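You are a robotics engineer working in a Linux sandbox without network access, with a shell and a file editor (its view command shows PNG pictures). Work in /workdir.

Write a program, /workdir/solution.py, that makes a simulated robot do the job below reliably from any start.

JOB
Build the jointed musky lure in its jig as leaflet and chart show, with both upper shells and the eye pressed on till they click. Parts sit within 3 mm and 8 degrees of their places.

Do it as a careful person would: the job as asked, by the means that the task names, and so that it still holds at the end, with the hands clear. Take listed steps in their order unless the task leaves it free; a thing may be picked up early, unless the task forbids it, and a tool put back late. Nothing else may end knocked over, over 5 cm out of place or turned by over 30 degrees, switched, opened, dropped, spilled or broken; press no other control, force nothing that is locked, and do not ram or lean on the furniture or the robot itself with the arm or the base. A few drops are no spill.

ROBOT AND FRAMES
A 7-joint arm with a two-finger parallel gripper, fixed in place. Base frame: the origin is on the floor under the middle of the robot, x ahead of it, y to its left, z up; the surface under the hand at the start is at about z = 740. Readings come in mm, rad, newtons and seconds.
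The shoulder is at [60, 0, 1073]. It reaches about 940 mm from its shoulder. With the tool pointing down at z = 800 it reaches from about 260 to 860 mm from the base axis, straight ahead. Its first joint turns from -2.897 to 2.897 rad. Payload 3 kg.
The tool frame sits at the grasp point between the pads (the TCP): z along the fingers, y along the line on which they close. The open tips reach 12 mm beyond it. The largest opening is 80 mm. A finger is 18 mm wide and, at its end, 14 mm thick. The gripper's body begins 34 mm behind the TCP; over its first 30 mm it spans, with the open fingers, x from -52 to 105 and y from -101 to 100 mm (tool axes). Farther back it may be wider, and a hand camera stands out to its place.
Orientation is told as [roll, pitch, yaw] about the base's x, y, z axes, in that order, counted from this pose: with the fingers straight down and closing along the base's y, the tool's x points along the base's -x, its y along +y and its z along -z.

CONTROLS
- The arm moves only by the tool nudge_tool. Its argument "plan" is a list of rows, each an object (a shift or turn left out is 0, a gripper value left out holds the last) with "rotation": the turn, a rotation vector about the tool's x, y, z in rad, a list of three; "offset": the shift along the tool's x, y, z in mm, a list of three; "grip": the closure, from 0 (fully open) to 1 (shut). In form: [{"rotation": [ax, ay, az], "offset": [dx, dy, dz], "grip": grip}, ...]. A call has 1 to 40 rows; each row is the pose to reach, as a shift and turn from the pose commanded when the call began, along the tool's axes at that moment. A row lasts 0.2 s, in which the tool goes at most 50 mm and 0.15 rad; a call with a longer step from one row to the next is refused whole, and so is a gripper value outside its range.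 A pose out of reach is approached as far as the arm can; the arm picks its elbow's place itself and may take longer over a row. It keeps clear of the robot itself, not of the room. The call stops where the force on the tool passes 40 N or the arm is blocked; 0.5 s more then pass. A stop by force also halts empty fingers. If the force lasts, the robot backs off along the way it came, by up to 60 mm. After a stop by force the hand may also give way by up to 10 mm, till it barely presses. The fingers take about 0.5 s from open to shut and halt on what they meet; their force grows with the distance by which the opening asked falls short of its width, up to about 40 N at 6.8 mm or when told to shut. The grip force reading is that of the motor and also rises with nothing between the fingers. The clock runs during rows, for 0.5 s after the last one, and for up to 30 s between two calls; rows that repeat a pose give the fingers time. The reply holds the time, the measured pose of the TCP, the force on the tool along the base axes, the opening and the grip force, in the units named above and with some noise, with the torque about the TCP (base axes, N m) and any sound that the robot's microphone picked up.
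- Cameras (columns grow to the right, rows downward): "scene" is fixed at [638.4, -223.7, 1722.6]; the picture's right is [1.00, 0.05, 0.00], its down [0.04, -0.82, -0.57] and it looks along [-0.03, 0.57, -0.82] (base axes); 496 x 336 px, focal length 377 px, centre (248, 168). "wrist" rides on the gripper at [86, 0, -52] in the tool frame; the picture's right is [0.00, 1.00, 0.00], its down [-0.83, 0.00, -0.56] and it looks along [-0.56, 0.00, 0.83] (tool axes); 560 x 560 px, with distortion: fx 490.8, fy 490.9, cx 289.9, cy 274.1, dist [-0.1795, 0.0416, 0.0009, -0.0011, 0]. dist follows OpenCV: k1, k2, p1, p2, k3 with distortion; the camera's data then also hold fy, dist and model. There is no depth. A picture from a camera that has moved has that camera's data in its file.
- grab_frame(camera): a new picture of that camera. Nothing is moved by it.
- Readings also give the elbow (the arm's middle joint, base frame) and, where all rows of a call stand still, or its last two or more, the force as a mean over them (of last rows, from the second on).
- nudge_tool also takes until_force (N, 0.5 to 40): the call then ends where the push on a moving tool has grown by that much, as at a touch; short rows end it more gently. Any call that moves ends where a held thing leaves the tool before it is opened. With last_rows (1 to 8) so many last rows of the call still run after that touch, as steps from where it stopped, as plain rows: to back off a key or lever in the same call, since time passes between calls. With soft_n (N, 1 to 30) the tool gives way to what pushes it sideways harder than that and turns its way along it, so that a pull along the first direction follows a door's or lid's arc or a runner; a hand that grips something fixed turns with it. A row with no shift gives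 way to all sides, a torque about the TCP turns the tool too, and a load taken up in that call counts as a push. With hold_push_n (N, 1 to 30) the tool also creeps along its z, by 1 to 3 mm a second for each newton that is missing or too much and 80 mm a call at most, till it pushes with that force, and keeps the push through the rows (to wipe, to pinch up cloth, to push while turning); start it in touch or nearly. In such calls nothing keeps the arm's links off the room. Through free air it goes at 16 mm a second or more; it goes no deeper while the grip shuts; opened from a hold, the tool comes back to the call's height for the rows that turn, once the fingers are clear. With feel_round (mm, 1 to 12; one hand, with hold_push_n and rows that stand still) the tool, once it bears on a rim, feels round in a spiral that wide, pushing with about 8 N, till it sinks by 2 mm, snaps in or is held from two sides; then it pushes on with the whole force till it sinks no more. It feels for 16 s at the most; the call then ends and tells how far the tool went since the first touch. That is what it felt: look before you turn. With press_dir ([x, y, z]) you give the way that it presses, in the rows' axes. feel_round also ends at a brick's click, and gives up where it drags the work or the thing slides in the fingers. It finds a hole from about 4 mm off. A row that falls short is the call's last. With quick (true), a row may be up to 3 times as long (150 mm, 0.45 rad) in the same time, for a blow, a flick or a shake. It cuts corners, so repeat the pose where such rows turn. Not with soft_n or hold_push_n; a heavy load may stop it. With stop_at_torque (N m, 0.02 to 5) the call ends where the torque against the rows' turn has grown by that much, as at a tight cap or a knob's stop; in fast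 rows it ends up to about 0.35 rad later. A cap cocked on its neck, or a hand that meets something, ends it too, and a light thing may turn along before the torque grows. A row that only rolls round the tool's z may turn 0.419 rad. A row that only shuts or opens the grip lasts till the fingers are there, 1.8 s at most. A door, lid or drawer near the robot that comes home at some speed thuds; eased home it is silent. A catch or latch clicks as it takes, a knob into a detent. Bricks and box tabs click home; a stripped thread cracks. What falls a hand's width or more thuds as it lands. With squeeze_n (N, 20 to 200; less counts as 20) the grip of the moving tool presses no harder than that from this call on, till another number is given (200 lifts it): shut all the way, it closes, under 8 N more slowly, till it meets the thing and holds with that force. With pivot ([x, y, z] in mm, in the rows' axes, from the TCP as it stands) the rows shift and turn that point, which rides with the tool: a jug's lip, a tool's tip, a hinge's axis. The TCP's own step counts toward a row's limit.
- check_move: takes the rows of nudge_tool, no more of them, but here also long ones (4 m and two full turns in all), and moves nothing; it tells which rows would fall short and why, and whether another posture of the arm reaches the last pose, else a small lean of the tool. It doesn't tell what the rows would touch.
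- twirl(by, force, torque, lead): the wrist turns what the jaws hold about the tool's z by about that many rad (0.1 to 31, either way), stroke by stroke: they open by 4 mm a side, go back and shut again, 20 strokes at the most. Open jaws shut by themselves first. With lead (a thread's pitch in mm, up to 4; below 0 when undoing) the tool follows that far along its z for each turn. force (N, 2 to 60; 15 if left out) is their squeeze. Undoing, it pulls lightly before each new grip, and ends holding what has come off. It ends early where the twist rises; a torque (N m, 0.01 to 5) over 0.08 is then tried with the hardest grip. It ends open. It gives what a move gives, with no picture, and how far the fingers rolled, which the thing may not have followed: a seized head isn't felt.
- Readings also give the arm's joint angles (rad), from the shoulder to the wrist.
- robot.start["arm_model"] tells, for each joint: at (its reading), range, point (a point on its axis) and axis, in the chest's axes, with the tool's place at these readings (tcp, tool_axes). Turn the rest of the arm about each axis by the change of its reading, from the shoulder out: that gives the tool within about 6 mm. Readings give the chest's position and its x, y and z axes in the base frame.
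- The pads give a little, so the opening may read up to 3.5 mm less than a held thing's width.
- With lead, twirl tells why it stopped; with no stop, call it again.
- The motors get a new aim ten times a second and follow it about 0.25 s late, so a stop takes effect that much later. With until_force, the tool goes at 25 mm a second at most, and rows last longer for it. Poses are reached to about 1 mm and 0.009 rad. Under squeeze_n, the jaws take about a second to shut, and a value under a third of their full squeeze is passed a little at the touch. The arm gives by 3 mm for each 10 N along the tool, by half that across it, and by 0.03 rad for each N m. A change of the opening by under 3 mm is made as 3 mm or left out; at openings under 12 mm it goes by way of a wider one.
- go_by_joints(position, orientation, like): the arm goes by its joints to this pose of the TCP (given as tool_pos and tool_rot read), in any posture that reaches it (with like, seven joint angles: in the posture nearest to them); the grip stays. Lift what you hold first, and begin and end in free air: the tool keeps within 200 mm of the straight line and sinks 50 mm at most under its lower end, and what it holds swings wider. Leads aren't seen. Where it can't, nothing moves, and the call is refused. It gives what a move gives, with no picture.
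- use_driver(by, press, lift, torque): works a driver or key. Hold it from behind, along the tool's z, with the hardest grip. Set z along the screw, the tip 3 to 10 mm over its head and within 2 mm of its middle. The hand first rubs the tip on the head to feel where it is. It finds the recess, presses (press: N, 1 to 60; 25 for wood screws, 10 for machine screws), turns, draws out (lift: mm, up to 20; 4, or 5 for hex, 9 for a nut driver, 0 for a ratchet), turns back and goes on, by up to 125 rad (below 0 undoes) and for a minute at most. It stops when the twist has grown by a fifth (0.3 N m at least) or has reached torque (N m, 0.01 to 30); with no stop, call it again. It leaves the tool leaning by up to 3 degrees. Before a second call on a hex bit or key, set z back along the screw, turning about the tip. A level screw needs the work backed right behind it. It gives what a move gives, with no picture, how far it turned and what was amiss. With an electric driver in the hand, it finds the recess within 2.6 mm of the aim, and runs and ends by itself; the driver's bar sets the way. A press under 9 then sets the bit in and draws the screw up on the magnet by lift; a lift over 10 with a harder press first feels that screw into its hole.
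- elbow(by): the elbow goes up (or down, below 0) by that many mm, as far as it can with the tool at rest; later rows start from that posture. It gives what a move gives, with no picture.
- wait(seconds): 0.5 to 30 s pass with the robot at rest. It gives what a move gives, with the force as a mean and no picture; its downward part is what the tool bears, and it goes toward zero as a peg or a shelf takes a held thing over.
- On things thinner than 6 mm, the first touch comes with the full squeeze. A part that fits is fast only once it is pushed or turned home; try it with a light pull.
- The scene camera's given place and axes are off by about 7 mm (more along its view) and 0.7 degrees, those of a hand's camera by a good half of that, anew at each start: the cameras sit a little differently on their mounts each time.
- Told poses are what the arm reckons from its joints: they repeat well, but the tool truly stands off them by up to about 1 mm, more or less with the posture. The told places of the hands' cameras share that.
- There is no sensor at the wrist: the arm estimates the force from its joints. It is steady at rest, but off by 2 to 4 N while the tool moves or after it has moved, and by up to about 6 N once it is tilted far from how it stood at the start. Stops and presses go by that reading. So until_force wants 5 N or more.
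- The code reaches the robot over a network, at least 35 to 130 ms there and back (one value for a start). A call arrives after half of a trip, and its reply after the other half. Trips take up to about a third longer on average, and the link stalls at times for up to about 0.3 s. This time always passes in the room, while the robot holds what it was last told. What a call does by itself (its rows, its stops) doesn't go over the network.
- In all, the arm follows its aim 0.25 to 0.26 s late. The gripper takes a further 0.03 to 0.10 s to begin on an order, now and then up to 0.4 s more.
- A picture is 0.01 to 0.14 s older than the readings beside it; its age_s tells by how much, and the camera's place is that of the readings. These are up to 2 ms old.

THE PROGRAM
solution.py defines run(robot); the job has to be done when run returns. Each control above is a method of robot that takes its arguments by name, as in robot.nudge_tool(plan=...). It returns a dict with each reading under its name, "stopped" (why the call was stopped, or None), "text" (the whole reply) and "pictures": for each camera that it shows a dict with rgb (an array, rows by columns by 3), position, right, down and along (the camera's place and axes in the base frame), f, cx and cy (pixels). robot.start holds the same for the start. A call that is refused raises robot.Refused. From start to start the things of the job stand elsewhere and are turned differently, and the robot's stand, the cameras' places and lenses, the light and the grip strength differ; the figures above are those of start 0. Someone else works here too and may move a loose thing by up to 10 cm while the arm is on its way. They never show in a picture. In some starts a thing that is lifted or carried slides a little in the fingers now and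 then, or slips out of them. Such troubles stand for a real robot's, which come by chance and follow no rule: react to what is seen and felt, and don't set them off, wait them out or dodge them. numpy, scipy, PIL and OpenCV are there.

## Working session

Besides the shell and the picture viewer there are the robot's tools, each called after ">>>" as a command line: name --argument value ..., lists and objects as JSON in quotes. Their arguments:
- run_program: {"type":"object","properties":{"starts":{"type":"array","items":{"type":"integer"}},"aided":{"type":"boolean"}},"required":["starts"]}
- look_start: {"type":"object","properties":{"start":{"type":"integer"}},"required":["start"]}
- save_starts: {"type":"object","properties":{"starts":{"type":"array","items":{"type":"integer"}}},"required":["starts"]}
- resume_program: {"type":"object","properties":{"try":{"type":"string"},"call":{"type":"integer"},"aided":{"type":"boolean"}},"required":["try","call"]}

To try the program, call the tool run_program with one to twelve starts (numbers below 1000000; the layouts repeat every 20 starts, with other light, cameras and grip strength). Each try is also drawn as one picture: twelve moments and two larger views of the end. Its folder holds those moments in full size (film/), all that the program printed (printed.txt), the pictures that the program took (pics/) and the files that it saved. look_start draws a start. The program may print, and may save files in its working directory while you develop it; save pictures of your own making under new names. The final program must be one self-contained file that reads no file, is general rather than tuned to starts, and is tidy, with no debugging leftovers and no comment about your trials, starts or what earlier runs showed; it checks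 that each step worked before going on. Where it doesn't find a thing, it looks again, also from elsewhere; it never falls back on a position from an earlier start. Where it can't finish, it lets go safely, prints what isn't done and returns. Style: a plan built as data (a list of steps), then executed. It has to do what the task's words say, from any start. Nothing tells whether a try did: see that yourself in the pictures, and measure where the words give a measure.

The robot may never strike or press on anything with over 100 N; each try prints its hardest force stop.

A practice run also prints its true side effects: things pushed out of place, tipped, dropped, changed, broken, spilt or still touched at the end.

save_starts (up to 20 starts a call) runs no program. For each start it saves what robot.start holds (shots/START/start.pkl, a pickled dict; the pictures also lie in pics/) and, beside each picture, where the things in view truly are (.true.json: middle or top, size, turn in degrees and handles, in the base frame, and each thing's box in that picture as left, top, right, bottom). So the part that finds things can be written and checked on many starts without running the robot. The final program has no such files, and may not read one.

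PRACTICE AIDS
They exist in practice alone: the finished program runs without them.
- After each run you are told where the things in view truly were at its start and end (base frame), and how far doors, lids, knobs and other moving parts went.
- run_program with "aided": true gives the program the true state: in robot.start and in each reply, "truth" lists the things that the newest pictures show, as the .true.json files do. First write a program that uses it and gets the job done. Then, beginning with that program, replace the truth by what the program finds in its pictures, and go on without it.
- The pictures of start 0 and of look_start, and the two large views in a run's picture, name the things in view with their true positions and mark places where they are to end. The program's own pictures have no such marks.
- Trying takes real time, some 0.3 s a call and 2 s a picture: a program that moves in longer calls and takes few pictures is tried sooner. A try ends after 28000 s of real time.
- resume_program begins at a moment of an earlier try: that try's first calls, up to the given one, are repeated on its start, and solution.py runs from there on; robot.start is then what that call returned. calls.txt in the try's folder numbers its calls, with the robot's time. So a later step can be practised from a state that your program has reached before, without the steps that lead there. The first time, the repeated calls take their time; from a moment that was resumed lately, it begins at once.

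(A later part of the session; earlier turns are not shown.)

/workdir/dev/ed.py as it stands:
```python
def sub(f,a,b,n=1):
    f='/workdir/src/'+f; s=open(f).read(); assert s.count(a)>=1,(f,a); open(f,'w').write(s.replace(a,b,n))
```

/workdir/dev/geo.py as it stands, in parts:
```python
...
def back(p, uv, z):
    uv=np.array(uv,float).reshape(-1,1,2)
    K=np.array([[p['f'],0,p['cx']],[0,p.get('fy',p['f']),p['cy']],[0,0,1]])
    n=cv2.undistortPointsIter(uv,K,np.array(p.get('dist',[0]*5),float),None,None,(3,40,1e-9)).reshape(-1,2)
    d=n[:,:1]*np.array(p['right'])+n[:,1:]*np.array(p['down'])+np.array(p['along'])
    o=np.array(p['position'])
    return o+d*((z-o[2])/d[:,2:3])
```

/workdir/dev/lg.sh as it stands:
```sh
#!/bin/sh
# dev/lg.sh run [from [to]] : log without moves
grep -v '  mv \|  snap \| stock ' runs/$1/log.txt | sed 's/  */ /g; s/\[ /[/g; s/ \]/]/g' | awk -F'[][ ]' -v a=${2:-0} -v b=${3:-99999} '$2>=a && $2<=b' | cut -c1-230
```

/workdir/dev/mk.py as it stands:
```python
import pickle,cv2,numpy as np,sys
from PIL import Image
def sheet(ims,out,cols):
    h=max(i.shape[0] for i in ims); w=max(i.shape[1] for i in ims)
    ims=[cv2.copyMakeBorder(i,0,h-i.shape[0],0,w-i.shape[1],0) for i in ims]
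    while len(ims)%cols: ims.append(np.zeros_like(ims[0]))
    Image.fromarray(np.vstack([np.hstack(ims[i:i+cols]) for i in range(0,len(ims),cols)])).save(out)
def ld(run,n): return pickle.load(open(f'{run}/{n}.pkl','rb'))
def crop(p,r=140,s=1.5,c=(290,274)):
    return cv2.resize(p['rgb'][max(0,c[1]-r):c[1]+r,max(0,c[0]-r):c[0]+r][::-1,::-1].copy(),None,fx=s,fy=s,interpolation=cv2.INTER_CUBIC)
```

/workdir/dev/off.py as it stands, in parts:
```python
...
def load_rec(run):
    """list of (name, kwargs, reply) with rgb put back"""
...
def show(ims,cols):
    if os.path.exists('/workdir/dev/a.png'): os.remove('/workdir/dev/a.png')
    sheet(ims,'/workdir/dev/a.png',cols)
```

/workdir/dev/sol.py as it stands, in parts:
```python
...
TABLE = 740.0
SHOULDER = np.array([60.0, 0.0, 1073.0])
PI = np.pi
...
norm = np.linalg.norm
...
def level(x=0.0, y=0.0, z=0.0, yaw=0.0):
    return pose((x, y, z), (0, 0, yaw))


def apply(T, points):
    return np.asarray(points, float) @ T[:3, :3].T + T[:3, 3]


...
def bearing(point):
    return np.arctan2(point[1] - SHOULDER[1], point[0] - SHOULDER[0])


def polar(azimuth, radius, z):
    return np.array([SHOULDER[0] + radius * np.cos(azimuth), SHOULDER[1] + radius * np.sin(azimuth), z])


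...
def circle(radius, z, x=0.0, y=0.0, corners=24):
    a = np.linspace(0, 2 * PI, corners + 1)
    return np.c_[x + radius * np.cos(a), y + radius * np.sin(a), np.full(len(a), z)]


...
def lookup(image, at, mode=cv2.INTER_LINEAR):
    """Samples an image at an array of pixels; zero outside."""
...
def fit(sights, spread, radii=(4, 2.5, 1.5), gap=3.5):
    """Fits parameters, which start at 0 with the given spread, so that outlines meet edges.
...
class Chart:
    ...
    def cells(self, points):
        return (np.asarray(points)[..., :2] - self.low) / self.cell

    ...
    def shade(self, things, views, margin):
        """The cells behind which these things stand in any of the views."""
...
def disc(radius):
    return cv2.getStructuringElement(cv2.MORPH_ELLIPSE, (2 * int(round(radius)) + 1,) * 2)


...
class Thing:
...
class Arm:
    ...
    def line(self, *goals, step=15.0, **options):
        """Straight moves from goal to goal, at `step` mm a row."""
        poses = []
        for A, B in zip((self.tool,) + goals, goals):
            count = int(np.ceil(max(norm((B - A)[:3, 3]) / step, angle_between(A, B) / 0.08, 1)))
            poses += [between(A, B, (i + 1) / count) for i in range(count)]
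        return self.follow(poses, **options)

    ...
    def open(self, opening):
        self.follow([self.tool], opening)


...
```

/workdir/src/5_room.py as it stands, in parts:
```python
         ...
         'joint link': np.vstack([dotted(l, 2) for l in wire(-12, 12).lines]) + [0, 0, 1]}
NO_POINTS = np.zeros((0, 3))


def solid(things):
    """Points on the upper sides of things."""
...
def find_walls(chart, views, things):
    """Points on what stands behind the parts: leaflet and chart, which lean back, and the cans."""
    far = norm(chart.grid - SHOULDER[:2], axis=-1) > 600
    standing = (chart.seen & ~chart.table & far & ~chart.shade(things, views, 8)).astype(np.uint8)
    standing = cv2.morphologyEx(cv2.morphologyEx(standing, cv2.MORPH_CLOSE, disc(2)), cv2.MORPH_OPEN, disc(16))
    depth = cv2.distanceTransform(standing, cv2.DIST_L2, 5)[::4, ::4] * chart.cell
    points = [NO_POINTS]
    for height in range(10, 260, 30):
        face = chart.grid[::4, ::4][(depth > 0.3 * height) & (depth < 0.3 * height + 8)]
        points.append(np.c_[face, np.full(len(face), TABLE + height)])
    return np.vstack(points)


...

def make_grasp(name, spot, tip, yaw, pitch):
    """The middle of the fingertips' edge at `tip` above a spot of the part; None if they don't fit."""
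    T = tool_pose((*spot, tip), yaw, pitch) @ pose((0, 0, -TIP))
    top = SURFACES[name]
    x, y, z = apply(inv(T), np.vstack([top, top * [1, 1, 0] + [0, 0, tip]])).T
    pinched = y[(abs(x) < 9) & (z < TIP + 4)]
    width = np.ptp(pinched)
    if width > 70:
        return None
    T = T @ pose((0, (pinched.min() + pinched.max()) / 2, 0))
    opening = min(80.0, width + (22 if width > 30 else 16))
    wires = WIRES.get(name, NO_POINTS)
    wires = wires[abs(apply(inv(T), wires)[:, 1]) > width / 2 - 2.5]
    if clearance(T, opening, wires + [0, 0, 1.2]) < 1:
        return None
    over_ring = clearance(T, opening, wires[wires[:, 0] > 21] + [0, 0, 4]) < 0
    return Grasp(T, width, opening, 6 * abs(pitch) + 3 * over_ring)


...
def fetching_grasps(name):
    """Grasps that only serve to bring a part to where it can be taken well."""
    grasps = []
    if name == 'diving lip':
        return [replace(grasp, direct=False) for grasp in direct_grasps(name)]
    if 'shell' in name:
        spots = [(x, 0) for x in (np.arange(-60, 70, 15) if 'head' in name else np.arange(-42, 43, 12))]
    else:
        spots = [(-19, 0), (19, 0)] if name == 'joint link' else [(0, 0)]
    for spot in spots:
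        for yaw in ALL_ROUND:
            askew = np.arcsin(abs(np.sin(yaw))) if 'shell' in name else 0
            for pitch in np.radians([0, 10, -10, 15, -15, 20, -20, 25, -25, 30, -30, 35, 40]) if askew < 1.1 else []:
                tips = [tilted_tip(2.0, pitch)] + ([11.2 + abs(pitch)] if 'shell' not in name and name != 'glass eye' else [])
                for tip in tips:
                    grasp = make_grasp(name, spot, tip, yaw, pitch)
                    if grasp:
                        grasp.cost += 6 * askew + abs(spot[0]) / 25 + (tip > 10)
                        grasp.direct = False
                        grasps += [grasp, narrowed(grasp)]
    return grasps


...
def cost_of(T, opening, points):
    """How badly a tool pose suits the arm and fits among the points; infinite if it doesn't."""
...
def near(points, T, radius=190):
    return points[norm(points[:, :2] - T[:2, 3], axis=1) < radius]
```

```bash
cd /workdir; sed -n 330,650p src/6_job.py
```

```text
        if thing.fallen and fingertip_height(goal, grasp.opening) < TABLE + 1.6:
            arm.line(raised(goal, -4), step=1, until_force=6)
            arm.line(raised(arm.tool, 0.5))
        arm.open(0)
        guess = arm.tool @ inv(grasp.tool)
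        askew = 0 if grasp.direct or 'shell' not in thing.part else abs(guess[:3, 0] @ arm.tool[:3, 1])
        seen = Thing(thing.part, guess)
        if not thing.fallen:
            seen = best_fit([arm.snap()], [(thing.part, level(*guess[:2, 3], thing.pose[2, 3], yaw_of(guess)))],
                            *play(thing.part, 3 + 25 * askew, 0.06 + 1.2 * askew))
        dbg('shut', arm.opening, grasp.width, seen.quality, (inv(arm.tool) @ (seen.pose - guess))[:3, 3], np.degrees(wrap(yaw_of(seen.pose) - yaw_of(guess))), dbg_truth(thing.part, seen.pose))  #dbg
        slack = 3.7 + grasp.width * (0.25 if thing.fallen else askew)
        if not max(1.5, grasp.width - slack) < arm.opening < grasp.width + 1.5 + 2 * thing.fallen or seen.quality < FAINT:
            arm.open(grasp.opening)
            raise Trouble(f'the {thing.part} is not in the fingers')
        if thing.name == 'block with lip':
            self.loose.append(Thing('block', thing.pose @ inv(LIP_IN_BLOCK)))
        self.lip_in_block &= thing.part != 'diving lip'
        self.held, self.width = Thing(thing.part, inv(arm.tool) @ seen.pose, seen.quality), arm.opening + PADS_GIVE
        self.lost, self.source = None, seen.pose
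        if not arm.line(raised(arm.tool, 20), step=7):
            raise Trouble('the lift was stopped')

    def drag(self, thing):
        """Draws a part out into the open, with the shut fingertips on top of it."""
        self.miss(thing)
        plan = best_drag(thing, near(self.obstacles(), thing.pose, 300))
        dbg('drag', thing.name, plan and (plan[0][:3, 3], plan[1]))  #dbg
        if plan:
            start, move = plan
            self.travel(raised(start, 30), 0)
            self.arm.line(raised(start, -3), step=3, until_force=5)
            self.arm.line(pose(move) @ self.arm.tool, step=2, hold_push_n=8, press_dir=self.arm.down)
            self.lost = Thing(thing.name, pose(0.8 * move) @ thing.pose)

    def free_spot(self, tool, part, shunned):
        """A place on the bare table for a tool and a part that stand so over it, far from the shunned things.

        A shell or the lip is best turned as in the jig, so that the wrist can bring it there.
        """
        points, own = self.obstacles(), solid([Thing(self.held.name, part)])[::4]
        tree, now, jig = cKDTree(points[:, :2]), self.arm.tool, self.built[0].pose
        one_way = self.held.name == 'diving lip' or 'shell' in self.held.name
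        bare = cv2.distanceTransform(cv2.medianBlur(self.chart.table.astype(np.uint8), 15), cv2.DIST_L2, 3) * self.chart.cell

        def cost(spot):
            flat = apply(spot, own)
            room = min(tree.query(flat[:, :2])[0].min(), lookup(bare, self.chart.cells(flat)).min() + 5)
            if room < 12 or any(apart(spot, t.pose) < 220 for t in shunned):
                return 1000 - room
            askew = wrap(yaw_of(spot @ part) - bearing(spot[:3, 3]) - yaw_of(jig) + bearing(jig[:3, 3]))
            return (min(cost_of(spot @ tool, self.width + RELEASE, near(points, spot)), 500) + one_way * abs(askew)
                    + 150 / room + apart(spot, now) / 80 + angle_between(spot @ tool, now) / 3)

        return min((level(*polar(self.middle + turn, radius, TABLE), coordinates(now)[[0, 5]].sum() + yaw)
                    for radius in range(420, 730, 30) for turn in np.linspace(-0.8, 0.8, 25) for yaw in ALL_ROUND[::3]), key=cost)

    def set_down(self, shunned=()):
        """Stands the held part on the table."""
        risk, tool, part = standing(self.held.name, inv(self.held.pose))
        spot = self.free_spot(tool, part, shunned)
        dbg('set down', risk, spot[:2, 3], np.degrees(coordinates(spot @ tool)[3:]), (spot @ tool)[2, 3])  #dbg
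        self.travel(raised(spot @ tool, 20))
        self.arm.line(raised(spot @ tool, -3), step=3, until_force=7)
        self.loose.append(Thing(self.held.name, spot @ part))
        self.release()

    def release(self):
        self.held = None
        self.arm.open(self.width + RELEASE)
        self.arm.line(self.arm.tool @ pose((0, 0, -LOOK)), step=12)

    # ---- setting a part in

    def set_in(self, step):
        """Brings the held part to its place, lowers it till it sits, and lets go."""
        arm, held = self.arm, self.held
        turn = level(yaw=self.placing(step, inv(held.pose), self.width)[1])
        self.travel(raised(self.place_of(step) @ turn @ inv(held.pose), step.entry + 20))
        self.aim(step, arm.snap())
        place = self.place_of(step)
        if step.part == 'diving lip':
            self.lower(step, place @ level(y=-4) @ inv(held.pose))
            self.slide_home(place[:3, 1])
        else:
            self.lower(step, place @ turn @ inv(held.pose))
        if step.click:
            self.push()
        self.built.append(Thing(step.part, place @ turn))
        self.release()

    def lower(self, step, goal):
        """Lowers the held part into its seat: where it catches, a little to either side, and then by feel."""
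        arm, lengthwise = self.arm, self.built[0].pose[:3, 0]

        def proud():
            dbg('proud', (arm.tool - goal)[2, 3], ((arm.tool - goal)[:3, 3] @ self.built[0].pose[:3, :2]))  #dbg
            return (arm.tool - goal)[2, 3] > max(3.2, step.entry / 2)

        arm.line(raised(goal, step.entry + 4), step=5, until_force=9)
        for shift in (0, 0.7, -0.7, 1.4, -1.4, 0) if step.slotted else (0,):
            aimed = pose(shift * lengthwise) @ goal
            arm.line(raised(aimed, step.entry + 3), raised(aimed, -8), step=2, until_force=15 if step.click else 9)
            if not proud():
                return
        arm.follow([arm.tool] * 2, hold_push_n=10, feel_round=2.5 if step.click else 4, press_dir=arm.down)
        arm.relax()
        if proud():
            raise Trouble(f'the {step.part} does not go in')

    def slide_home(self, inward):
        """Slides the held lip along its slot to the end, and eases it off that."""
        arm = self.arm
        start = arm.tool
        arm.line(raised(pose(11 * inward) @ start, 0.5), step=0.6, until_force=7)
        dbg('slid home', (arm.tool - start)[:3, 3] @ inward)  #dbg
        arm.line(pose(-2 * inward) @ arm.tool, step=1)

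    def aim(self, step, view):
        """Renews the poses of the held part and of its holder from a picture of both."""
        held = self.held
        guess = view.tool @ held.pose
        if step.part != 'diving lip':
            T, quality = track([view], held.shape, guess, *play(step.part, 7 if step.covers else 3, 0.08))
            dbg('in hand', quality, held.quality, (inv(view.tool) @ (T - guess))[:3, 3], np.degrees(wrap(yaw_of(T) - yaw_of(guess))), dbg_truth(step.part, T))  #dbg
            moved = apart(T, guess) > 1 or angle_between(T, guess) > 0.07
            if quality < 0.6 * held.quality or moved and not (step.covers and quality > 0.8 * held.quality):
                raise Trouble(f'the {step.part} has slid in the fingers')
            held.pose = inv(view.tool) @ T
        if not step.covers:
            for name in {step.holder, 'lower tail shell' if step.part == 'joint link' else step.holder}:
                self.refit(self.holder(name), view, [apply(view.tool, b) for b in held.bodies()])

    def refit(self, shell, view, hidden=()):
        above = [b for t in self.built[2:] if t is not shell and t.pose[2, 3] >= shell.pose[2, 3] - 1
                 for b in (SEATED[t.name].at(t.pose).bodies if t.name in SEATED else t.bodies())]
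        T, quality = track([view], shell.shape, shell.pose, 2, 0.015, above + list(hidden))
        dbg('refit', shell.name, quality, (T - shell.pose)[:2, 3], np.degrees(wrap(yaw_of(T) - yaw_of(shell.pose))), dbg_truth(shell.name, T))  #dbg
        if quality > CLEAR:
            shell.pose = T

    def measure(self, step, thing, view):
        """How far a part lies from its place, and how well its outline fits there."""
        if not step.covers:
            self.refit(self.holder(step.holder), view)
        place = self.place_of(step)
        shape, turn = SEATED.get(step.part, thing.shape), 0.03 if step.covers else 0.15
        T, quality = track([view], shape, level(*place[:3, 3], yaw_of(thing.pose)), 4, 0 if step.part in ROUND_PARTS else turn)
        dbg('check', step.part, quality, (inv(place) @ T)[:2, 3], np.degrees(wrap(yaw_of(T) - yaw_of(thing.pose))), dbg_truth(step.part, T))  #dbg
        if quality > FAINT:
            thing.pose = T
        return apart(T, place), quality

    def check(self, step):
        """Sees that the last part sits in its place; one that stands askew in its pocket is pressed straight."""
        thing, look = self.built[-1], self.arm.tool
        off, quality = self.measure(step, thing, self.side_view(thing.pose) if step.part == 'diving lip' else self.arm.snap())
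        if step.part in SEATED and (off > 1.9 or quality < 0.46):
            for x in (-19, 19) if step.part == 'joint link' else (0,):
                self.touch(apply(self.place_of(step), [x, 0, 16]))
            self.arm.line(look, opening=40)
            off, quality = self.measure(step, thing, self.arm.snap())
        if quality < CLEAR or off > 2.5:
            off, quality = self.measure(step, thing, self.overview(thing.pose[:3, 3], 220))
        if (quality < FAINT or off > 2.5) and not (step.click and self.clicked()):
            self.miss(self.built.pop())
            raise Trouble(f'the {step.part} does not sit in its place')

    def touch(self, point, press=False):
        """Puts the shut fingers on a point from above, and presses if asked."""
        top = tool_pose(point + [0, 0, TIP], yaw_of(self.arm.tool) + PI)
        self.arm.line(raised(top, 25), opening=0)
        self.arm.line(raised(top, 8), raised(top, -4), step=3, until_force=9)
        if press:
            self.push()
        self.arm.line(raised(top, 25))

    def clicked(self):
        return self.arm.clicks > self.clicks

    def push(self):
        """Presses down, harder each time, till there is a click."""
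        for force in (22, 36):
            if not self.clicked():
                self.arm.line(raised(self.arm.tool, -force * GIVE[2] - 5), step=1.5, until_force=force)
                self.arm.relax()

    def press_home(self, step):
        """Presses on a part that has not clicked in the fingers."""
        thing = self.built[-1]
        for x in (0, 25, -25) if step.covers else (0, 0):
            if not self.clicked():
                self.touch(apply(thing.pose, [x, 0, thing.shape.bodies[0][:, 2].max()]), press=True)
        if not self.clicked():
            self.miss(self.built.pop())
            raise Trouble(f'the {step.part} does not click')

    def lip_stands_out(self):
        """How far the lip has slid out of the closed head; None if it is not to be seen."""
        head = self.holder('upper head shell')
        view = self.side_view(self.holder('diving lip').pose)
        self.refit(head, view)
        place = head.pose @ level(z=-SEAM) @ LIP_SEAT
        T, quality = track([view], BLADE, place @ level(y=-5), (0, 8), 0.02)
        dbg('lip out', quality, (inv(place) @ T)[:2, 3], np.degrees(wrap(yaw_of(T) - yaw_of(place))), dbg_truth('diving lip', T))  #dbg
        return -(inv(place) @ T)[1, 3] if quality > FAINT else None

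    def nudge_lip(self, farther):
        """Pushes the lip along its slot with the side of the shut fingers."""
        blade_end = self.holder('upper head shell').pose @ level(z=-SEAM) @ LIP_SEAT @ level(y=-24)
        poses = [blade_end @ tool_pose((0, farther - 9, 12 + TIP), yaw) for yaw in ACROSS]
        end = min(poses, key=strain)
        start = pose(-18 * blade_end[:3, 1]) @ end
        self.travel(raised(start, 35), 0)
        self.arm.line(start, step=8, until_force=7)
        self.arm.line(end, end, step=1.5, until_force=6)
        self.arm.line(start, raised(start, 35), step=8)

    def keep_lip(self):
        """Sees that the lip still sits in its place, and pushes it back if not."""
        for farther in (0.3, 1.0, 2.0, None):
            out = self.lip_stands_out()
            if out is not None and out < (1.3 if farther == 0.3 else 2.0):
                return
            if farther is None:
                raise Unfinished('the diving lip has left its place')
            self.nudge_lip(farther)

    # ---- the steps

    def sits(self, step, thing):
        """Whether a part that was lost has come to lie in its very place."""
        offset = inv(self.place_of(step)) @ thing.pose
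        turn = 0 if step.part in ROUND_PARTS else wrap(2 * yaw_of(offset)) / 2 if step.part == 'joint link' else yaw_of(offset)
        return thing.part == step.part and norm(offset[:3, 3]) < 2.2 and max(tilt_of(offset), abs(turn)) < 0.1

    def attempt(self, step):
        """One go at a step; False if it only served to bring a part to where it can be taken."""
        thing = None
        self.arm.lift_elbow()
        if self.lost or not self.candidates(step.part):
            thing = self.search(self.lost.part, self.lost.pose) if self.lost else self.search(step.part)
            self.lost = None
            if thing.part != step.part and not thing.fallen:
                return False
        if thing and self.sits(step, thing) and not step.click:
            self.loose.remove(thing)
            self.built.append(thing)
            return True
        thing, grasp = self.approach(step, thing)
        self.grip(thing, grasp)
        if not grasp.direct:
            self.set_down(self.candidates(step.part)[:1] if thing.part != step.part and not thing.fallen else ())
            if thing.fallen:
                self.miss(self.loose[-1])
            return False
        self.set_in(step)
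        self.check(step)
        if step.click:
            self.press_home(step)
        return True

    def carry_out(self, step):
        self.clicks, troubled, done = self.arm.clicks, False, False
        for _ in range(14):
            try:
                if troubled:
                    self.free_hand()
                troubled = False
                done = done or self.attempt(step)
                if done:
                    return self.keep_lip() if step.jolts else None
            except Trouble as trouble:
                print(f'Trying again: {trouble}.')
                dbg('TROUBLE', trouble)  #dbg
                troubled = True
        raise Unfinished(f'the {step.part} could not be set in')

    def free_hand(self):
        """Backs off after a trouble, and sets down what is still held."""
        arm = self.arm
        arm.line(raised(arm.tool, 25), step=8)
        if self.held and arm.opening < 0.4 * self.width:
            T = arm.tool @ self.held.pose
            back = self.source[:2, 3] - T[:2, 3]
            self.lost = Thing(self.held.name, level(*T[:2, 3] + back * min(1, 40 / (norm(back) + 1)), TABLE, yaw_of(T)))
            self.held = None
        if self.held:
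            self.set_down()

    def withdraw(self):
        if self.held:
            self.free_hand()
        self.overview(self.built[0].pose[:3, 3] if self.built else self.arm.tool[:3, 3])


def run(robot):
    builder, todo = Builder(robot), list(PLAN)
    try:
        builder.survey()
        while todo:
            dbg('=====', todo[0].part)  #dbg
            builder.carry_out(todo[0])
            todo.pop(0)
    except (Trouble, Unfinished, robot.Refused) as reason:
        print(f"Stopped: {reason}. Not done: {', '.join(step.part for step in todo)}.")
    try:
        builder.withdraw()
    except (Trouble, robot.Refused) as reason:
        print(f'The hand could not be withdrawn: {reason}.')
    if not todo:
        print('The lure is built.')
```

```bash
cd /workdir; cat dev/t45.py; cat dev/off.py; ls runs/017_start6 | head -20; ls shots | head -30; cat dev/dbg.py; cat dev/exp4.py
```

```text
from off import *
import sol
b=Builder(Replay('/workdir/runs/'+sys.argv[1])); b.survey()
pickle.dump((b.built,b.loose,b.walls,b.chart,b.middle),open('/workdir/dev/survey.pkl','wb'))
ch=b.chart; im=np.zeros(ch.seen.shape+(3,),np.uint8); im[ch.table]=(60,110,70); im[ch.warm]=(230,160,60); im[ch.gray]=(200,200,200)
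for p in b.walls: cv2.circle(im,tuple(ch.cells(p).round().astype(int).tolist()),1,(255,0,int(p[2]-TABLE)),-1)
for p in solid(b.loose+b.built): cv2.circle(im,tuple(ch.cells(p).round().astype(int).tolist()),0,(0,255,255),-1)
ys,xs=np.nonzero(ch.seen); c=ch.cells(np.array([[0,0],[1000,1000]])).astype(int)
show([im[max(c[0,1],0):c[1,1],max(c[0,0],0):c[1,0]][::-1].copy(),cv2.resize(cv2.imread(sorted(glob.glob('/workdir/runs/'+sys.argv[1]+'/pics/*scene.png'))[0])[...,::-1],None,fx=1.5,fy=1.5)],2)
"""offline helpers"""
import sys,pickle,json,glob,os,time; sys.path.insert(0,'/workdir/dev')
os.system(f'cd /workdir; cat src/[0-9]*.py > /tmp/sol{os.getpid()}.py; mv /tmp/sol{os.getpid()}.py dev/sol.py')
from sol import *
from mk import sheet, ld
np.set_printoptions(suppress=True,precision=2,linewidth=200)
def told(p):
    A=np.array([p['right'],p['down'],p['along']],float).T
    u,_,vt=np.linalg.svd(A); T=np.eye(4); T[:3,:3]=u@vt; T[:3,3]=p['position']; return T
M0=np.eye(4); M0[:3,:3]=np.array([[0,1,0],[-.827,0,-.5622],[-.5622,0,.827]]).T; M0[:3,3]=[86.6,0,-52.3]
x15=pickle.load(open('/workdir/dev/cal15.pkl','rb')); C15=pose(x15[6:9],x15[9:12])
def mkview(p,corr=np.eye(4),w=None):
    r=Rig(); r.told=M0; r.correction=corr
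    return View(p,r,p.get('w',80) if w is None else w)
def draw(v,items,s=2,pad=25,mask=None,crop=True,gap=3):
    im=cv2.resize(np.clip(v.image*1.25,0,255).astype(np.uint8),None,fx=s,fy=s,interpolation=cv2.INTER_CUBIC); al=[]
    mask=v.cover() if mask is None else mask
    for sh,T in items:
        P,_=v.outline(sh,inv(v.camera)@T,mask,gap); px=v.project(apply(T,P)); al.append(px)
        for p in ((px+.5)*s-.5).round().astype(int): cv2.circle(im,tuple(map(int,p)),0 if s<3 else 1,(0,255,255),-1)
    al=np.vstack(al) if al else []
    if crop and len(al):
        lo=(np.clip(al.min(0)-pad,0,559)*s).astype(int); hi=(np.clip(al.max(0)+pad,0,559)*s).astype(int); im=im[lo[1]:hi[1],lo[0]:hi[0]]
    return im[::-1,::-1].copy()
NAME={'small ballast slug':'small slug','large ballast slug':'large slug','slotted block':'block'}
def tpose(t):
    n=NAME.get(t['name'],t['name']); T=level(*t['centre'][:2],t['foot_top_z'][0],np.radians(t['yaw']))
    if n=='wire hanger': T=T@level(-12.3)
    return n,T

def load_rec(run):
    """list of (name, kwargs, reply) with rgb put back"""
    out=[]; f=open(f'{run}/rec.pkl','rb')
    while True:
        try: out.append(pickle.load(f))
        except (EOFError,pickle.UnpicklingError): break
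    pics=sorted(glob.glob(f'{run}/pics/*_wrist.png')); k=0
    for n,kw,L in out:
        if 'wrist' in (L.get('pictures') or {}):
            if k<len(pics): L['pictures']['wrist']['path']=pics[k]
            k+=1
    return out
def rgb(p):
    if 'rgb' not in p: p['rgb']=cv2.imread(p['path'])[...,::-1].copy()
    return p
class Replay:
    """plays back a recorded run, as long as the calls are the same"""
    class Refused(Exception): pass
    def __init__(s,run):
        s.rec=load_rec(run); s.i=0; s.start=s.rec[0][2]; rgb(s.start['pictures']['wrist'])
    def __getattr__(s,n):
        def call(**k):
            s.i+=1; m,_,L=s.rec[s.i]; assert m==n,(s.i,m,n)
            if 'wrist' in (L.get('pictures') or {}) and n=='grab_frame': rgb(L['pictures']['wrist'])
            return L
        return call
import sol as _sol
_sol.dbg=lambda *a: None; _sol.dbg_move=lambda *a: None; _sol.dbg_truth=lambda *a: ""; _sol.dbg_hunt=lambda *a: None
class Run:
    """views of a recorded run, with its calibration"""
    def __init__(s,name):
        s.dir=f'/workdir/runs/{name}'; s.rec=load_rec(s.dir); f=f'{s.dir}/rig.pkl'
        if not os.path.exists(f):
            b=Builder(Replay(s.dir)); b.survey(); pickle.dump((b.arm.rig.told,b.arm.rig.correction,b.arm.bias,b.colour,b.built[0].pose),open(f,'wb'))
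        s.rig=Rig(); s.rig.told,s.rig.correction,s.bias,s.colour,s.jig=pickle.load(open(f,'rb'))
    def view(s,i):
        w=[L['gripper_width'] for n,k,L in s.rec[:i+1] if 'gripper_width' in L][-1]
        return View(rgb(s.rec[i][2]['pictures']['wrist']),s.rig,w)
    def truth(s,i,name):
        return [tpose(t)[1] for t in s.rec[i][2]['truth'] if tpose(t)[0]==name]
def show(ims,cols):
    if os.path.exists('/workdir/dev/a.png'): os.remove('/workdir/dev/a.png')
    sheet(ims,'/workdir/dev/a.png',cols)
calls.txt
film
film.png
hunts.pkl
log.txt
pics
printed.txt
rec.pkl
rig.pkl
solution.py
0
1
10
11
12
13
14
15
16
17
18
19
2
3
4
5
6
7
8
9


# ---- development only
import pickle, time
np.set_printoptions(suppress=True, precision=2, linewidth=250)
LOG = [None]; REC = []; CLOCK = [0, 0]
def dbg(*a):
    a = [round(x, 2) if isinstance(x, (float, np.floating)) else x for x in a]
    print(f'[{len(REC)} {CLOCK[0]:.0f}s]', *a, file=LOG[0], flush=True)
STD = ('clock','tool_pos','tool_rot','ft_force','moment','gripper_width','grip_force','joint angles','elbow','chest position','chest axes','stops so far','mean force')
def dbg_move(arm, goal):
    L = arm.reply; CLOCK[0] = L['clock']
    extra = [l[:150] for l in L['text'].split('\n') if l.split(':')[0] not in STD and not l.startswith(('joints allow', 'truth'))]
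    dbg('    mv', arm.tool[:3, 3].round(1), 'err', (arm.tool - goal)[:3, 3].round(1), 'F', L['ft_force'], 'w', L['gripper_width'], 'q', L['joint angles'][2], L['joint angles'][6], *extra)
TRUTH = [None]
def dbg_truth(name, T):
    name = {'small slug': 'small ballast slug', 'large slug': 'large ballast slug'}.get(name, name)
    c = [t for t in TRUTH[0] or [] if t['name'] == name]
    if not c: return ''
    p = apply(T, [12.3 if name == 'wire hanger' else 0, 0, 0])
    if tilt_of(T) > 0.1: p = apply(T, [12.3, 0, 8] if name == 'wire hanger' else SHAPES[name.replace(' ballast', '')].middle)
    t = min(c, key=lambda t: norm(p[:2] - t['centre'][:2]))
    return f"| true {(p - t['centre'])[:2].round(1)} dz {p[2] - t['foot_top_z'][0]:.1f} dyaw {np.degrees(wrap(yaw_of(T) - np.radians(t['yaw']))):.0f} tilt {t['tilt']}"
def dbg_hunt(part, guess, n, known):
    with open('hunts.pkl', 'ab') as f: pickle.dump((part, guess, n, len(REC), [(t.name, t.pose) for t in known]), f)
class Recorder:
    def __init__(s, r): s.r = r; s.start = r.start; s.Refused = r.Refused; s.f = open('rec.pkl', 'wb'); s.save('start', {}, r.start)
    def save(s, n, k, L):
        L = dict(L); TRUTH[0] = L.get('truth') or (None if L.get('pictures') else TRUTH[0])
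        if 'pictures' in L: L['pictures'] = {c: {a: b for a, b in p.items() if a != 'rgb'} for c, p in L['pictures'].items()}
        pickle.dump((n, k, L), s.f); s.f.flush()
    def __getattr__(s, n):
        def call(**k):
            L = getattr(s.r, n)(**k); REC.append(1); s.save(n, k, L); return L
        return call
_run = globals().get('run')
def run(robot):
    LOG[0] = open('log.txt', 'w')
    globals().get('dev_run', _run)(Recorder(robot))
_survey = Builder.survey
def _saving_survey(b):
    _survey(b); pickle.dump((b.arm.rig.told, b.arm.rig.correction, b.arm.bias, b.colour, b.built[0].pose), open('rig.pkl', 'wb'))
Builder.survey = _saving_survey


# ---- development only: lets go of the part in mid-carry now and then
SLIP = 0.3
_travel = Builder.travel
_rng = [None]
def _slipping_travel(b, goal, opening=None):
    if _rng[0] is None and b.built: _rng[0] = np.random.default_rng(int(abs(b.built[0].pose[0, 3]) * 1000))
    arm = b.arm
    if not b.held or _rng[0].random() > SLIP * (2 if b.held.name == 'diving lip' else 1) or not getattr(b, 'setting', False):
        return _travel(b, goal, opening)
    def follow(poses, opening=None, **options):
        k = int(_rng[0].integers(1, max(2, len(poses) - 4)))
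        plan = [{'offset': T[:3, 3].tolist(), 'rotation': Rotation.from_matrix(T[:3, :3]).as_rotvec().tolist()} for T in inv(arm.tool) @ np.array(poses[:k + 3][:40])]
        plan[min(k, len(plan) - 1)]['grip'] = float(np.clip(1 - (b.width + 10) / 80, 0, 1))
        arm.take(arm.robot.nudge_tool(plan=plan)); del arm.follow
        dbg('INJECTED slip', b.held.name, arm.tool[:3, 3])
        arm.line(raised(arm.tool, 30)); arm.open(0)
        raise Trouble('the part has slipped from the fingers')
    arm.follow = follow
    _travel(b, goal, opening)
Builder.travel = _slipping_travel
_set_in = Builder.set_in
def _flag_set_in(b, step):
    b.setting = True
    try: _set_in(b, step)
    finally: b.setting = False
Builder.set_in = _flag_set_in
```

```bash
cd /workdir; python3 - <<'E'
import json,glob
f=sorted(glob.glob('shots/6/pics/*.true.json'))
print(f)
d=json.load(open(f[0]))
print(type(d))
for t in (d if isinstance(d,list) else d.get('things',d)):
    print(t)
E
```

```text
['shots/6/pics/000_scene.true.json', 'shots/6/pics/000_wrist.true.json']
<class 'dict'>
{'name': 'lower head shell', 'centre': [218.0, 437.0, 749.0], 'size': [180.0, 54.0, 18.0], 'yaw': 104.0, 'tilt': 0, 'foot_top_z': [740.0, 758.0], 'box': [225, 242, 306, 269]}
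{'name': 'lower tail shell', 'centre': [226.0, 645.0, 749.0], 'size': [110.0, 41.0, 18.0], 'yaw': 108.0, 'tilt': 0, 'foot_top_z': [740.0, 758.0], 'box': [148, 240, 198, 262]}
{'name': 'wire hanger', 'centre': [304.0, 681.0, 748.0], 'size': [37.0, 12.0, 16.0], 'yaw': 12.0, 'tilt': 0, 'foot_top_z': [740.0, 756.0], 'box': [163, 218, 168, 231]}
{'name': 'wire hanger', 'centre': [296.0, 503.0, 748.0], 'size': [37.0, 12.0, 16.0], 'yaw': 138.0, 'tilt': 0, 'foot_top_z': [740.0, 756.0], 'box': [232, 223, 244, 234]}
{'name': 'wire hanger', 'centre': [406.0, 660.0, 748.0], 'size': [37.0, 12.0, 16.0], 'yaw': -27.0, 'tilt': 0, 'foot_top_z': [740.0, 756.0], 'box': [176, 190, 187, 201]}
{'name': 'wire hanger', 'centre': [336.0, 786.0, 748.0], 'size': [37.0, 12.0, 16.0], 'yaw': -72.0, 'tilt': 0, 'foot_top_z': [740.0, 756.0], 'box': [119, 210, 135, 217]}
{'name': 'joint link', 'centre': [526.0, 619.0, 748.0], 'size': [50.0, 12.0, 16.0], 'yaw': -118.0, 'tilt': 0, 'foot_top_z': [740.0, 756.0], 'box': [196, 160, 211, 171]}
{'name': 'large ballast slug', 'centre': [745.0, 281.0, 748.0], 'size': [20.0, 20.0, 16.0], 'yaw': 101.0, 'tilt': 0, 'foot_top_z': [740.0, 756.0], 'box': [314, 121, 321, 129]}
{'name': 'small ballast slug', 'centre': [489.0, 580.0, 748.0], 'size': [15.0, 15.0, 16.0], 'yaw': -149.0, 'tilt': 0, 'foot_top_z': [740.0, 756.0], 'box': [213, 171, 219, 178]}
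{'name': 'rattle chamber', 'centre': [730.0, 323.0, 748.0], 'size': [17.0, 17.0, 16.0], 'yaw': 45.0, 'tilt': 0, 'foot_top_z': [740.0, 756.0], 'box': [302, 124, 308, 131]}
{'name': 'diving lip', 'centre': [659.0, 466.0, 763.0], 'size': [4.0, 48.0, 36.0], 'yaw': -75.0, 'tilt': 0, 'foot_top_z': [745.0, 781.0], 'box': [257, 129, 262, 143]}
{'name': 'upper head shell', 'centre': [565.0, 111.0, 751.0], 'size': [180.0, 54.0, 22.0], 'yaw': 174.0, 'tilt': 0, 'foot_top_z': [740.0, 762.0], 'box': [371, 143, 392, 187]}
{'name': 'upper tail shell', 'centre': [773.0, 80.0, 749.0], 'size': [110.0, 41.0, 18.0], 'yaw': 31.0, 'tilt': 0, 'foot_top_z': [740.0, 758.0], 'box': [363, 111, 393, 133]}
{'name': 'glass eye', 'centre': [838.0, 174.0, 745.0], 'size': [15.0, 15.0, 11.0], 'yaw': -87.0, 'tilt': 0, 'foot_top_z': [740.0, 751.0]}
```

```bash
cd /workdir; python3 - <<'E'
import json,glob
f=sorted(glob.glob('shots/6/pics/*.true.json'))
d=json.load(open(f[0]))
print(d.keys())
for k in d:
    if k!='things': print(k,d[k])
E
cd dev; time python3 t45.py 017_start6; cd ..; dev/lg.sh 017_start6 | grep -n -i -E "drag|TROUBLE|choose|=====" | head -60
```

```text
dict_keys(['time_s', 'things'])
time_s 0.0
2:[22 34s] ===== lower tail shell
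3:[22 34s] choose lower tail shell [226.71 644.76] cost 0.96 direct True open 60.4 [0. 0. 31.77]
9:[36 63s] ===== lower head shell
10:[36 63s] choose lower head shell [218.48 436.36] cost 0.71 direct True open 75.98 [0. 0. 34.89]
16:[50 88s] ===== joint link
17:[50 88s] choose joint link [527.2 618.83] cost 0.88 direct False open 28.0 [0. 0. 9.46]
21:[61 108s] choose joint link [348.61 383.54] cost 0.46 direct True open 72.0 [0. 0. -37.57]
30:[75 128s] ===== rattle chamber
31:[75 128s] choose rattle chamber [730.53 322.9] cost 0.07 direct True open 32.95 [0. 0. 49.29]
39:[89 146s] ===== small slug
40:[89 146s] choose small slug [490.17 579.51] cost 0.16 direct True open 30.84 [0. 0. 21.59]
48:[103 164s] ===== large slug
49:[103 164s] choose large slug [745.85 281.21] cost 0.03 direct True open 35.9 [0. 0. 37.71]
57:[117 183s] ===== wire hanger
58:[117 183s] choose wire hanger [394.91 664.66] cost 0.66 direct True open 27.98 [0. 0. 128.6]
66:[131 207s] ===== wire hanger
67:[131 207s] choose wire hanger [306.31 494.86] cost 1.93 direct True open 27.89 [0. 10. -40.92]
75:[145 226s] ===== wire hanger
76:[145 226s] choose wire hanger [292.38 677.97] cost 0.79 direct True open 27.88 [0. 0. 180.23]
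84:[159 250s] ===== wire hanger
85:[159 250s] drag wire hanger (array([329.18, 790.06, 768.44]), array([50., 0., 0.]))
86:[162 264s] TROUBLE there was no room to take the wire hanger
88:[173 289s] drag wire hanger (array([366.69, 803.94, 764.41]), array([-43.3, 25. , 0.]))
89:[176 315s] TROUBLE there was no room to take the wire hanger
91:[187 340s] choose wire hanger [371.46 809.65] cost 5.46 direct False open 28.0 [0. 40. 179.73]
95:[198 358s] choose wire hanger [92.46 719.27] cost 0.41 direct True open 27.88 [0. 0. -9.25]
103:[212 382s] ===== diving lip
104:[212 382s] choose block with lip [659.7 465.39] cost 0.36 direct True open 20.0 [0. 0. -23.05]
106:[214 385s] choose block with lip [659.92 464.98] cost 0.36 direct True open 20.0 [0. 0. -22.72]
116:[233 418s] ===== upper tail shell
117:[233 418s] choose upper tail shell [774.27 79.67] cost 0.99 direct True open 60.4 [0. 0. 24.02]
123:[247 442s] ===== upper head shell
124:[247 442s] choose upper head shell [565.62 111.2] cost 0.39 direct True open 75.98 [0. 0. -17.97]
132:[263 466s] ===== glass eye
133:[263 466s] choose glass eye [838.43 173.99] cost 0.81 direct True open 30.84 [-0. -5. 2.41]
real	0m6.885s
user	0m6.836s
sys	0m0.262s
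```

View /workdir/dev/a.png

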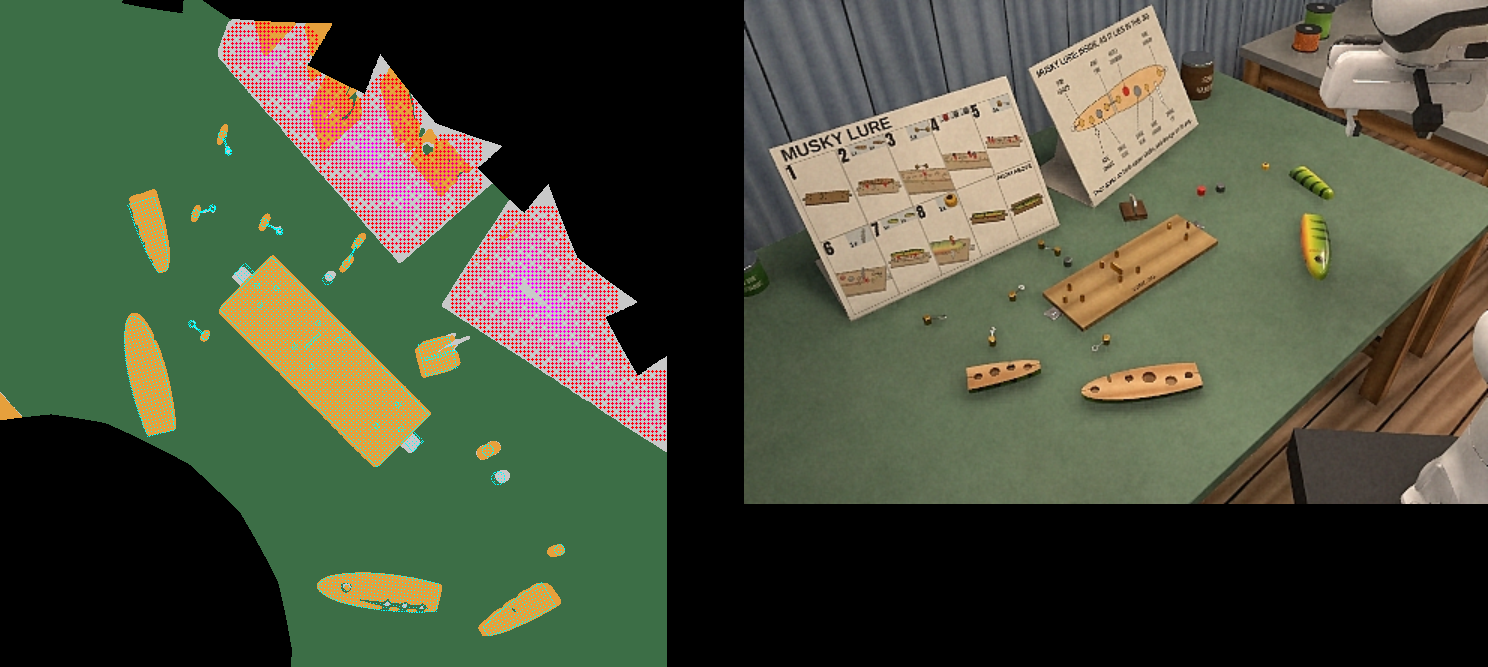

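```bash
cd /workdir/dev; cat > t46.py <<'E'
from off import *
rec=load_rec('/workdir/runs/017_start6'); p=rec[0][2]['pictures']['scene']
def ray(u,v):
    u=(u-744)/1.5; v=v/1.5
    return np.array(p['along'])+np.array(p['right'])*(u-p['cx'])/p['f']+np.array(p['down'])*(v-p['cy'])/p['f']
eye=np.array(p['position'])
for tl,tr,br,bl in (((768,148),(1007,77),(1058,227),(851,319)),((1030,67),(1152,5),(1198,128),(1094,206))):
    B=[eye+ray(*c)*(740-eye[2])/ray(*c)[2] for c in (bl,br)]
    e=(B[1]-B[0]); w=norm(e); e/=w; n=np.array([-e[1],e[0],0])
    def res(x):
        up=n*x[0]+np.array([0,0,x[1]])
        out=[]
        for b,c in zip(B,(tl,tr)):
            d=b+up-eye; r=ray(*c); out+=list(np.cross(d/norm(d),r/norm(r))*1000)
        return out
    s=least_squares(res,[100,200]); print(B,w,s.x,s.x[0]/s.x[1],s.cost)
E
python3 t46.py
```

```text
[array([343.07, 929.84, 740.  ]), array([613.55, 611.82, 740.  ])] 417.4934856128809 [147.34 264.87] 0.5562635621935662 8.760779341566899
[array([688.15, 545.92, 740.  ]), array([1027.63,  315.92,  740.  ])] 410.0560161747261 [151.43 266.01] 0.5692620165915538 3.0072306269557614
```

```bash
cd /workdir/dev; cp -r ../src src_017; python3 - <<'E'
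from ed import sub
sub('5_room.py','''    """Points on what stands behind the parts: leaflet and chart, which lean back, and the cans."""
    far = norm(chart.grid - SHOULDER[:2], axis=-1) > 600
    standing = (chart.seen & ~chart.table & far & ~chart.shade(things, views, 8)).astype(np.uint8)
    standing = cv2.morphologyEx(cv2.morphologyEx(standing, cv2.MORPH_CLOSE, disc(2)), cv2.MORPH_OPEN, disc(16))
    depth = cv2.distanceTransform(standing, cv2.DIST_L2, 5)[::4, ::4] * chart.cell
    points = [NO_POINTS]
    for height in range(10, 260, 30):
        face = chart.grid[::4, ::4][(depth > 0.3 * height) & (depth < 0.3 * height + 8)]
        points.append(np.c_[face, np.full(len(face), TABLE + height)])
    return np.vstack(points)
''','''    """Points on the leaflet and the chart, which stand behind the parts and lean back."""
    standing = (chart.seen & ~chart.table & ~chart.shade(things, views, 8)).astype(np.uint8)
    standing = cv2.morphologyEx(cv2.morphologyEx(standing, cv2.MORPH_CLOSE, disc(2)), cv2.MORPH_OPEN, disc(16))
    radii, points = np.arange(600.0, 1100.0, 2), [NO_POINTS]
    for azimuth in np.arange(-PI, PI, 0.008):
        hits = radii[lookup(standing, chart.cells(polar(azimuth, radii, radii).T), cv2.INTER_NEAREST) > 0]
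        points += [polar(azimuth, foot + BOARDS_LEAN * h, TABLE + h) for foot in hits[:1] for h in range(8, 260, 14)]
    return np.vstack(points)
''')
sub('5_room.py','''NO_POINTS = np.zeros((0, 3))
''','''NO_POINTS = np.zeros((0, 3))
BOARDS_LEAN = 0.5
''')
sub('5_room.py','''def make_grasp(name, spot, tip, yaw, pitch):
    """The middle of the fingertips' edge at `tip` above a spot of the part; None if they don't fit."""
''','''def make_grasp(name, spot, tip, yaw, pitch, margin=2.5):
    """The middle of the fingertips' edge at `tip` above a spot of the part; None if they don't fit.

    The shut fingers keep `margin` away from a wire; below 0, they may push it aside by so much.
    """
''')
sub('5_room.py','> width / 2 - 2.5]','> width / 2 - margin]')
sub('5_room.py','''                    grasp = make_grasp(name, spot, tip, yaw, pitch)
                    if grasp:
                        grasp.cost += 6 * askew''','''                    grasp = make_grasp(name, spot, tip, yaw, pitch, margin=-1)
                    if grasp:
                        grasp.cost += 6 * askew''')
E
cat > t47.py <<'E'
# coverage: which places/yaws of a part have no grasp (walls of a surveyed layout, no other things)
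from off import *
built,loose,walls,chart,middle=pickle.load(open('survey.pkl','rb'))
print(len(walls))
rng=np.random.default_rng(0); tree=cKDTree(walls[walls[:,2]<TABLE+10,:2])
feet=walls[walls[:,2]<TABLE+10]; fa=np.array([bearing(p) for p in feet]); fr=norm(feet[:,:2]-SHOULDER[:2],axis=1)
im=np.zeros((550,550,3),np.uint8)
ims=[]
for name in sys.argv[1].split(','):
    im=np.zeros((550,550,3),np.uint8); px=lambda p:(int(p[0]/2),int(550-p[1]/2-50))
    for p in walls: cv2.circle(im,px(p),0,(120,120,120),-1)
    G=fetching_grasps(name); G=sorted(G,key=lambda g:g.cost); bad=0; n=0
    while n<int(sys.argv[2]):
        a,r=rng.uniform(0.0,1.5),rng.uniform(760,930); T=level(*polar(a,r,TABLE),rng.uniform(-PI,PI)); t=Thing(name,T)
        i=abs(fa-a).argmin()
        if (abs(fa[i]-a)<0.01 and r>fr[i]) or tree.query(solid([t])[:,:2])[0].min()<10: continue
        n+=1; pts=near(walls,T,260)
        ok=any(cost_of(T@g.tool,g.opening,pts)<np.inf for g in G); bad+=not ok
        cv2.circle(im,px(T[:3,3]),2,(0,255,0) if ok else (255,0,0),-1)
        if not ok: cv2.line(im,px(T[:3,3]),px(apply(T,[24,0,0])),(255,0,0))
    print(name,len(G),bad,n); ims.append(im)
show(ims,3)
E
python3 t45.py 017_start6; time python3 t47.py "wire hanger,joint link,large slug,glass eye,upper head shell,lower tail shell" 300
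```

```text
3762
wire hanger 632 73 300
joint link 1864 32 300
large slug 1248 50 300
glass eye 624 38 300
upper head shell 1990 29 300
lower tail shell 2792 12 300
real	0m12.258s
user	0m12.133s
sys	0m0.085s
```

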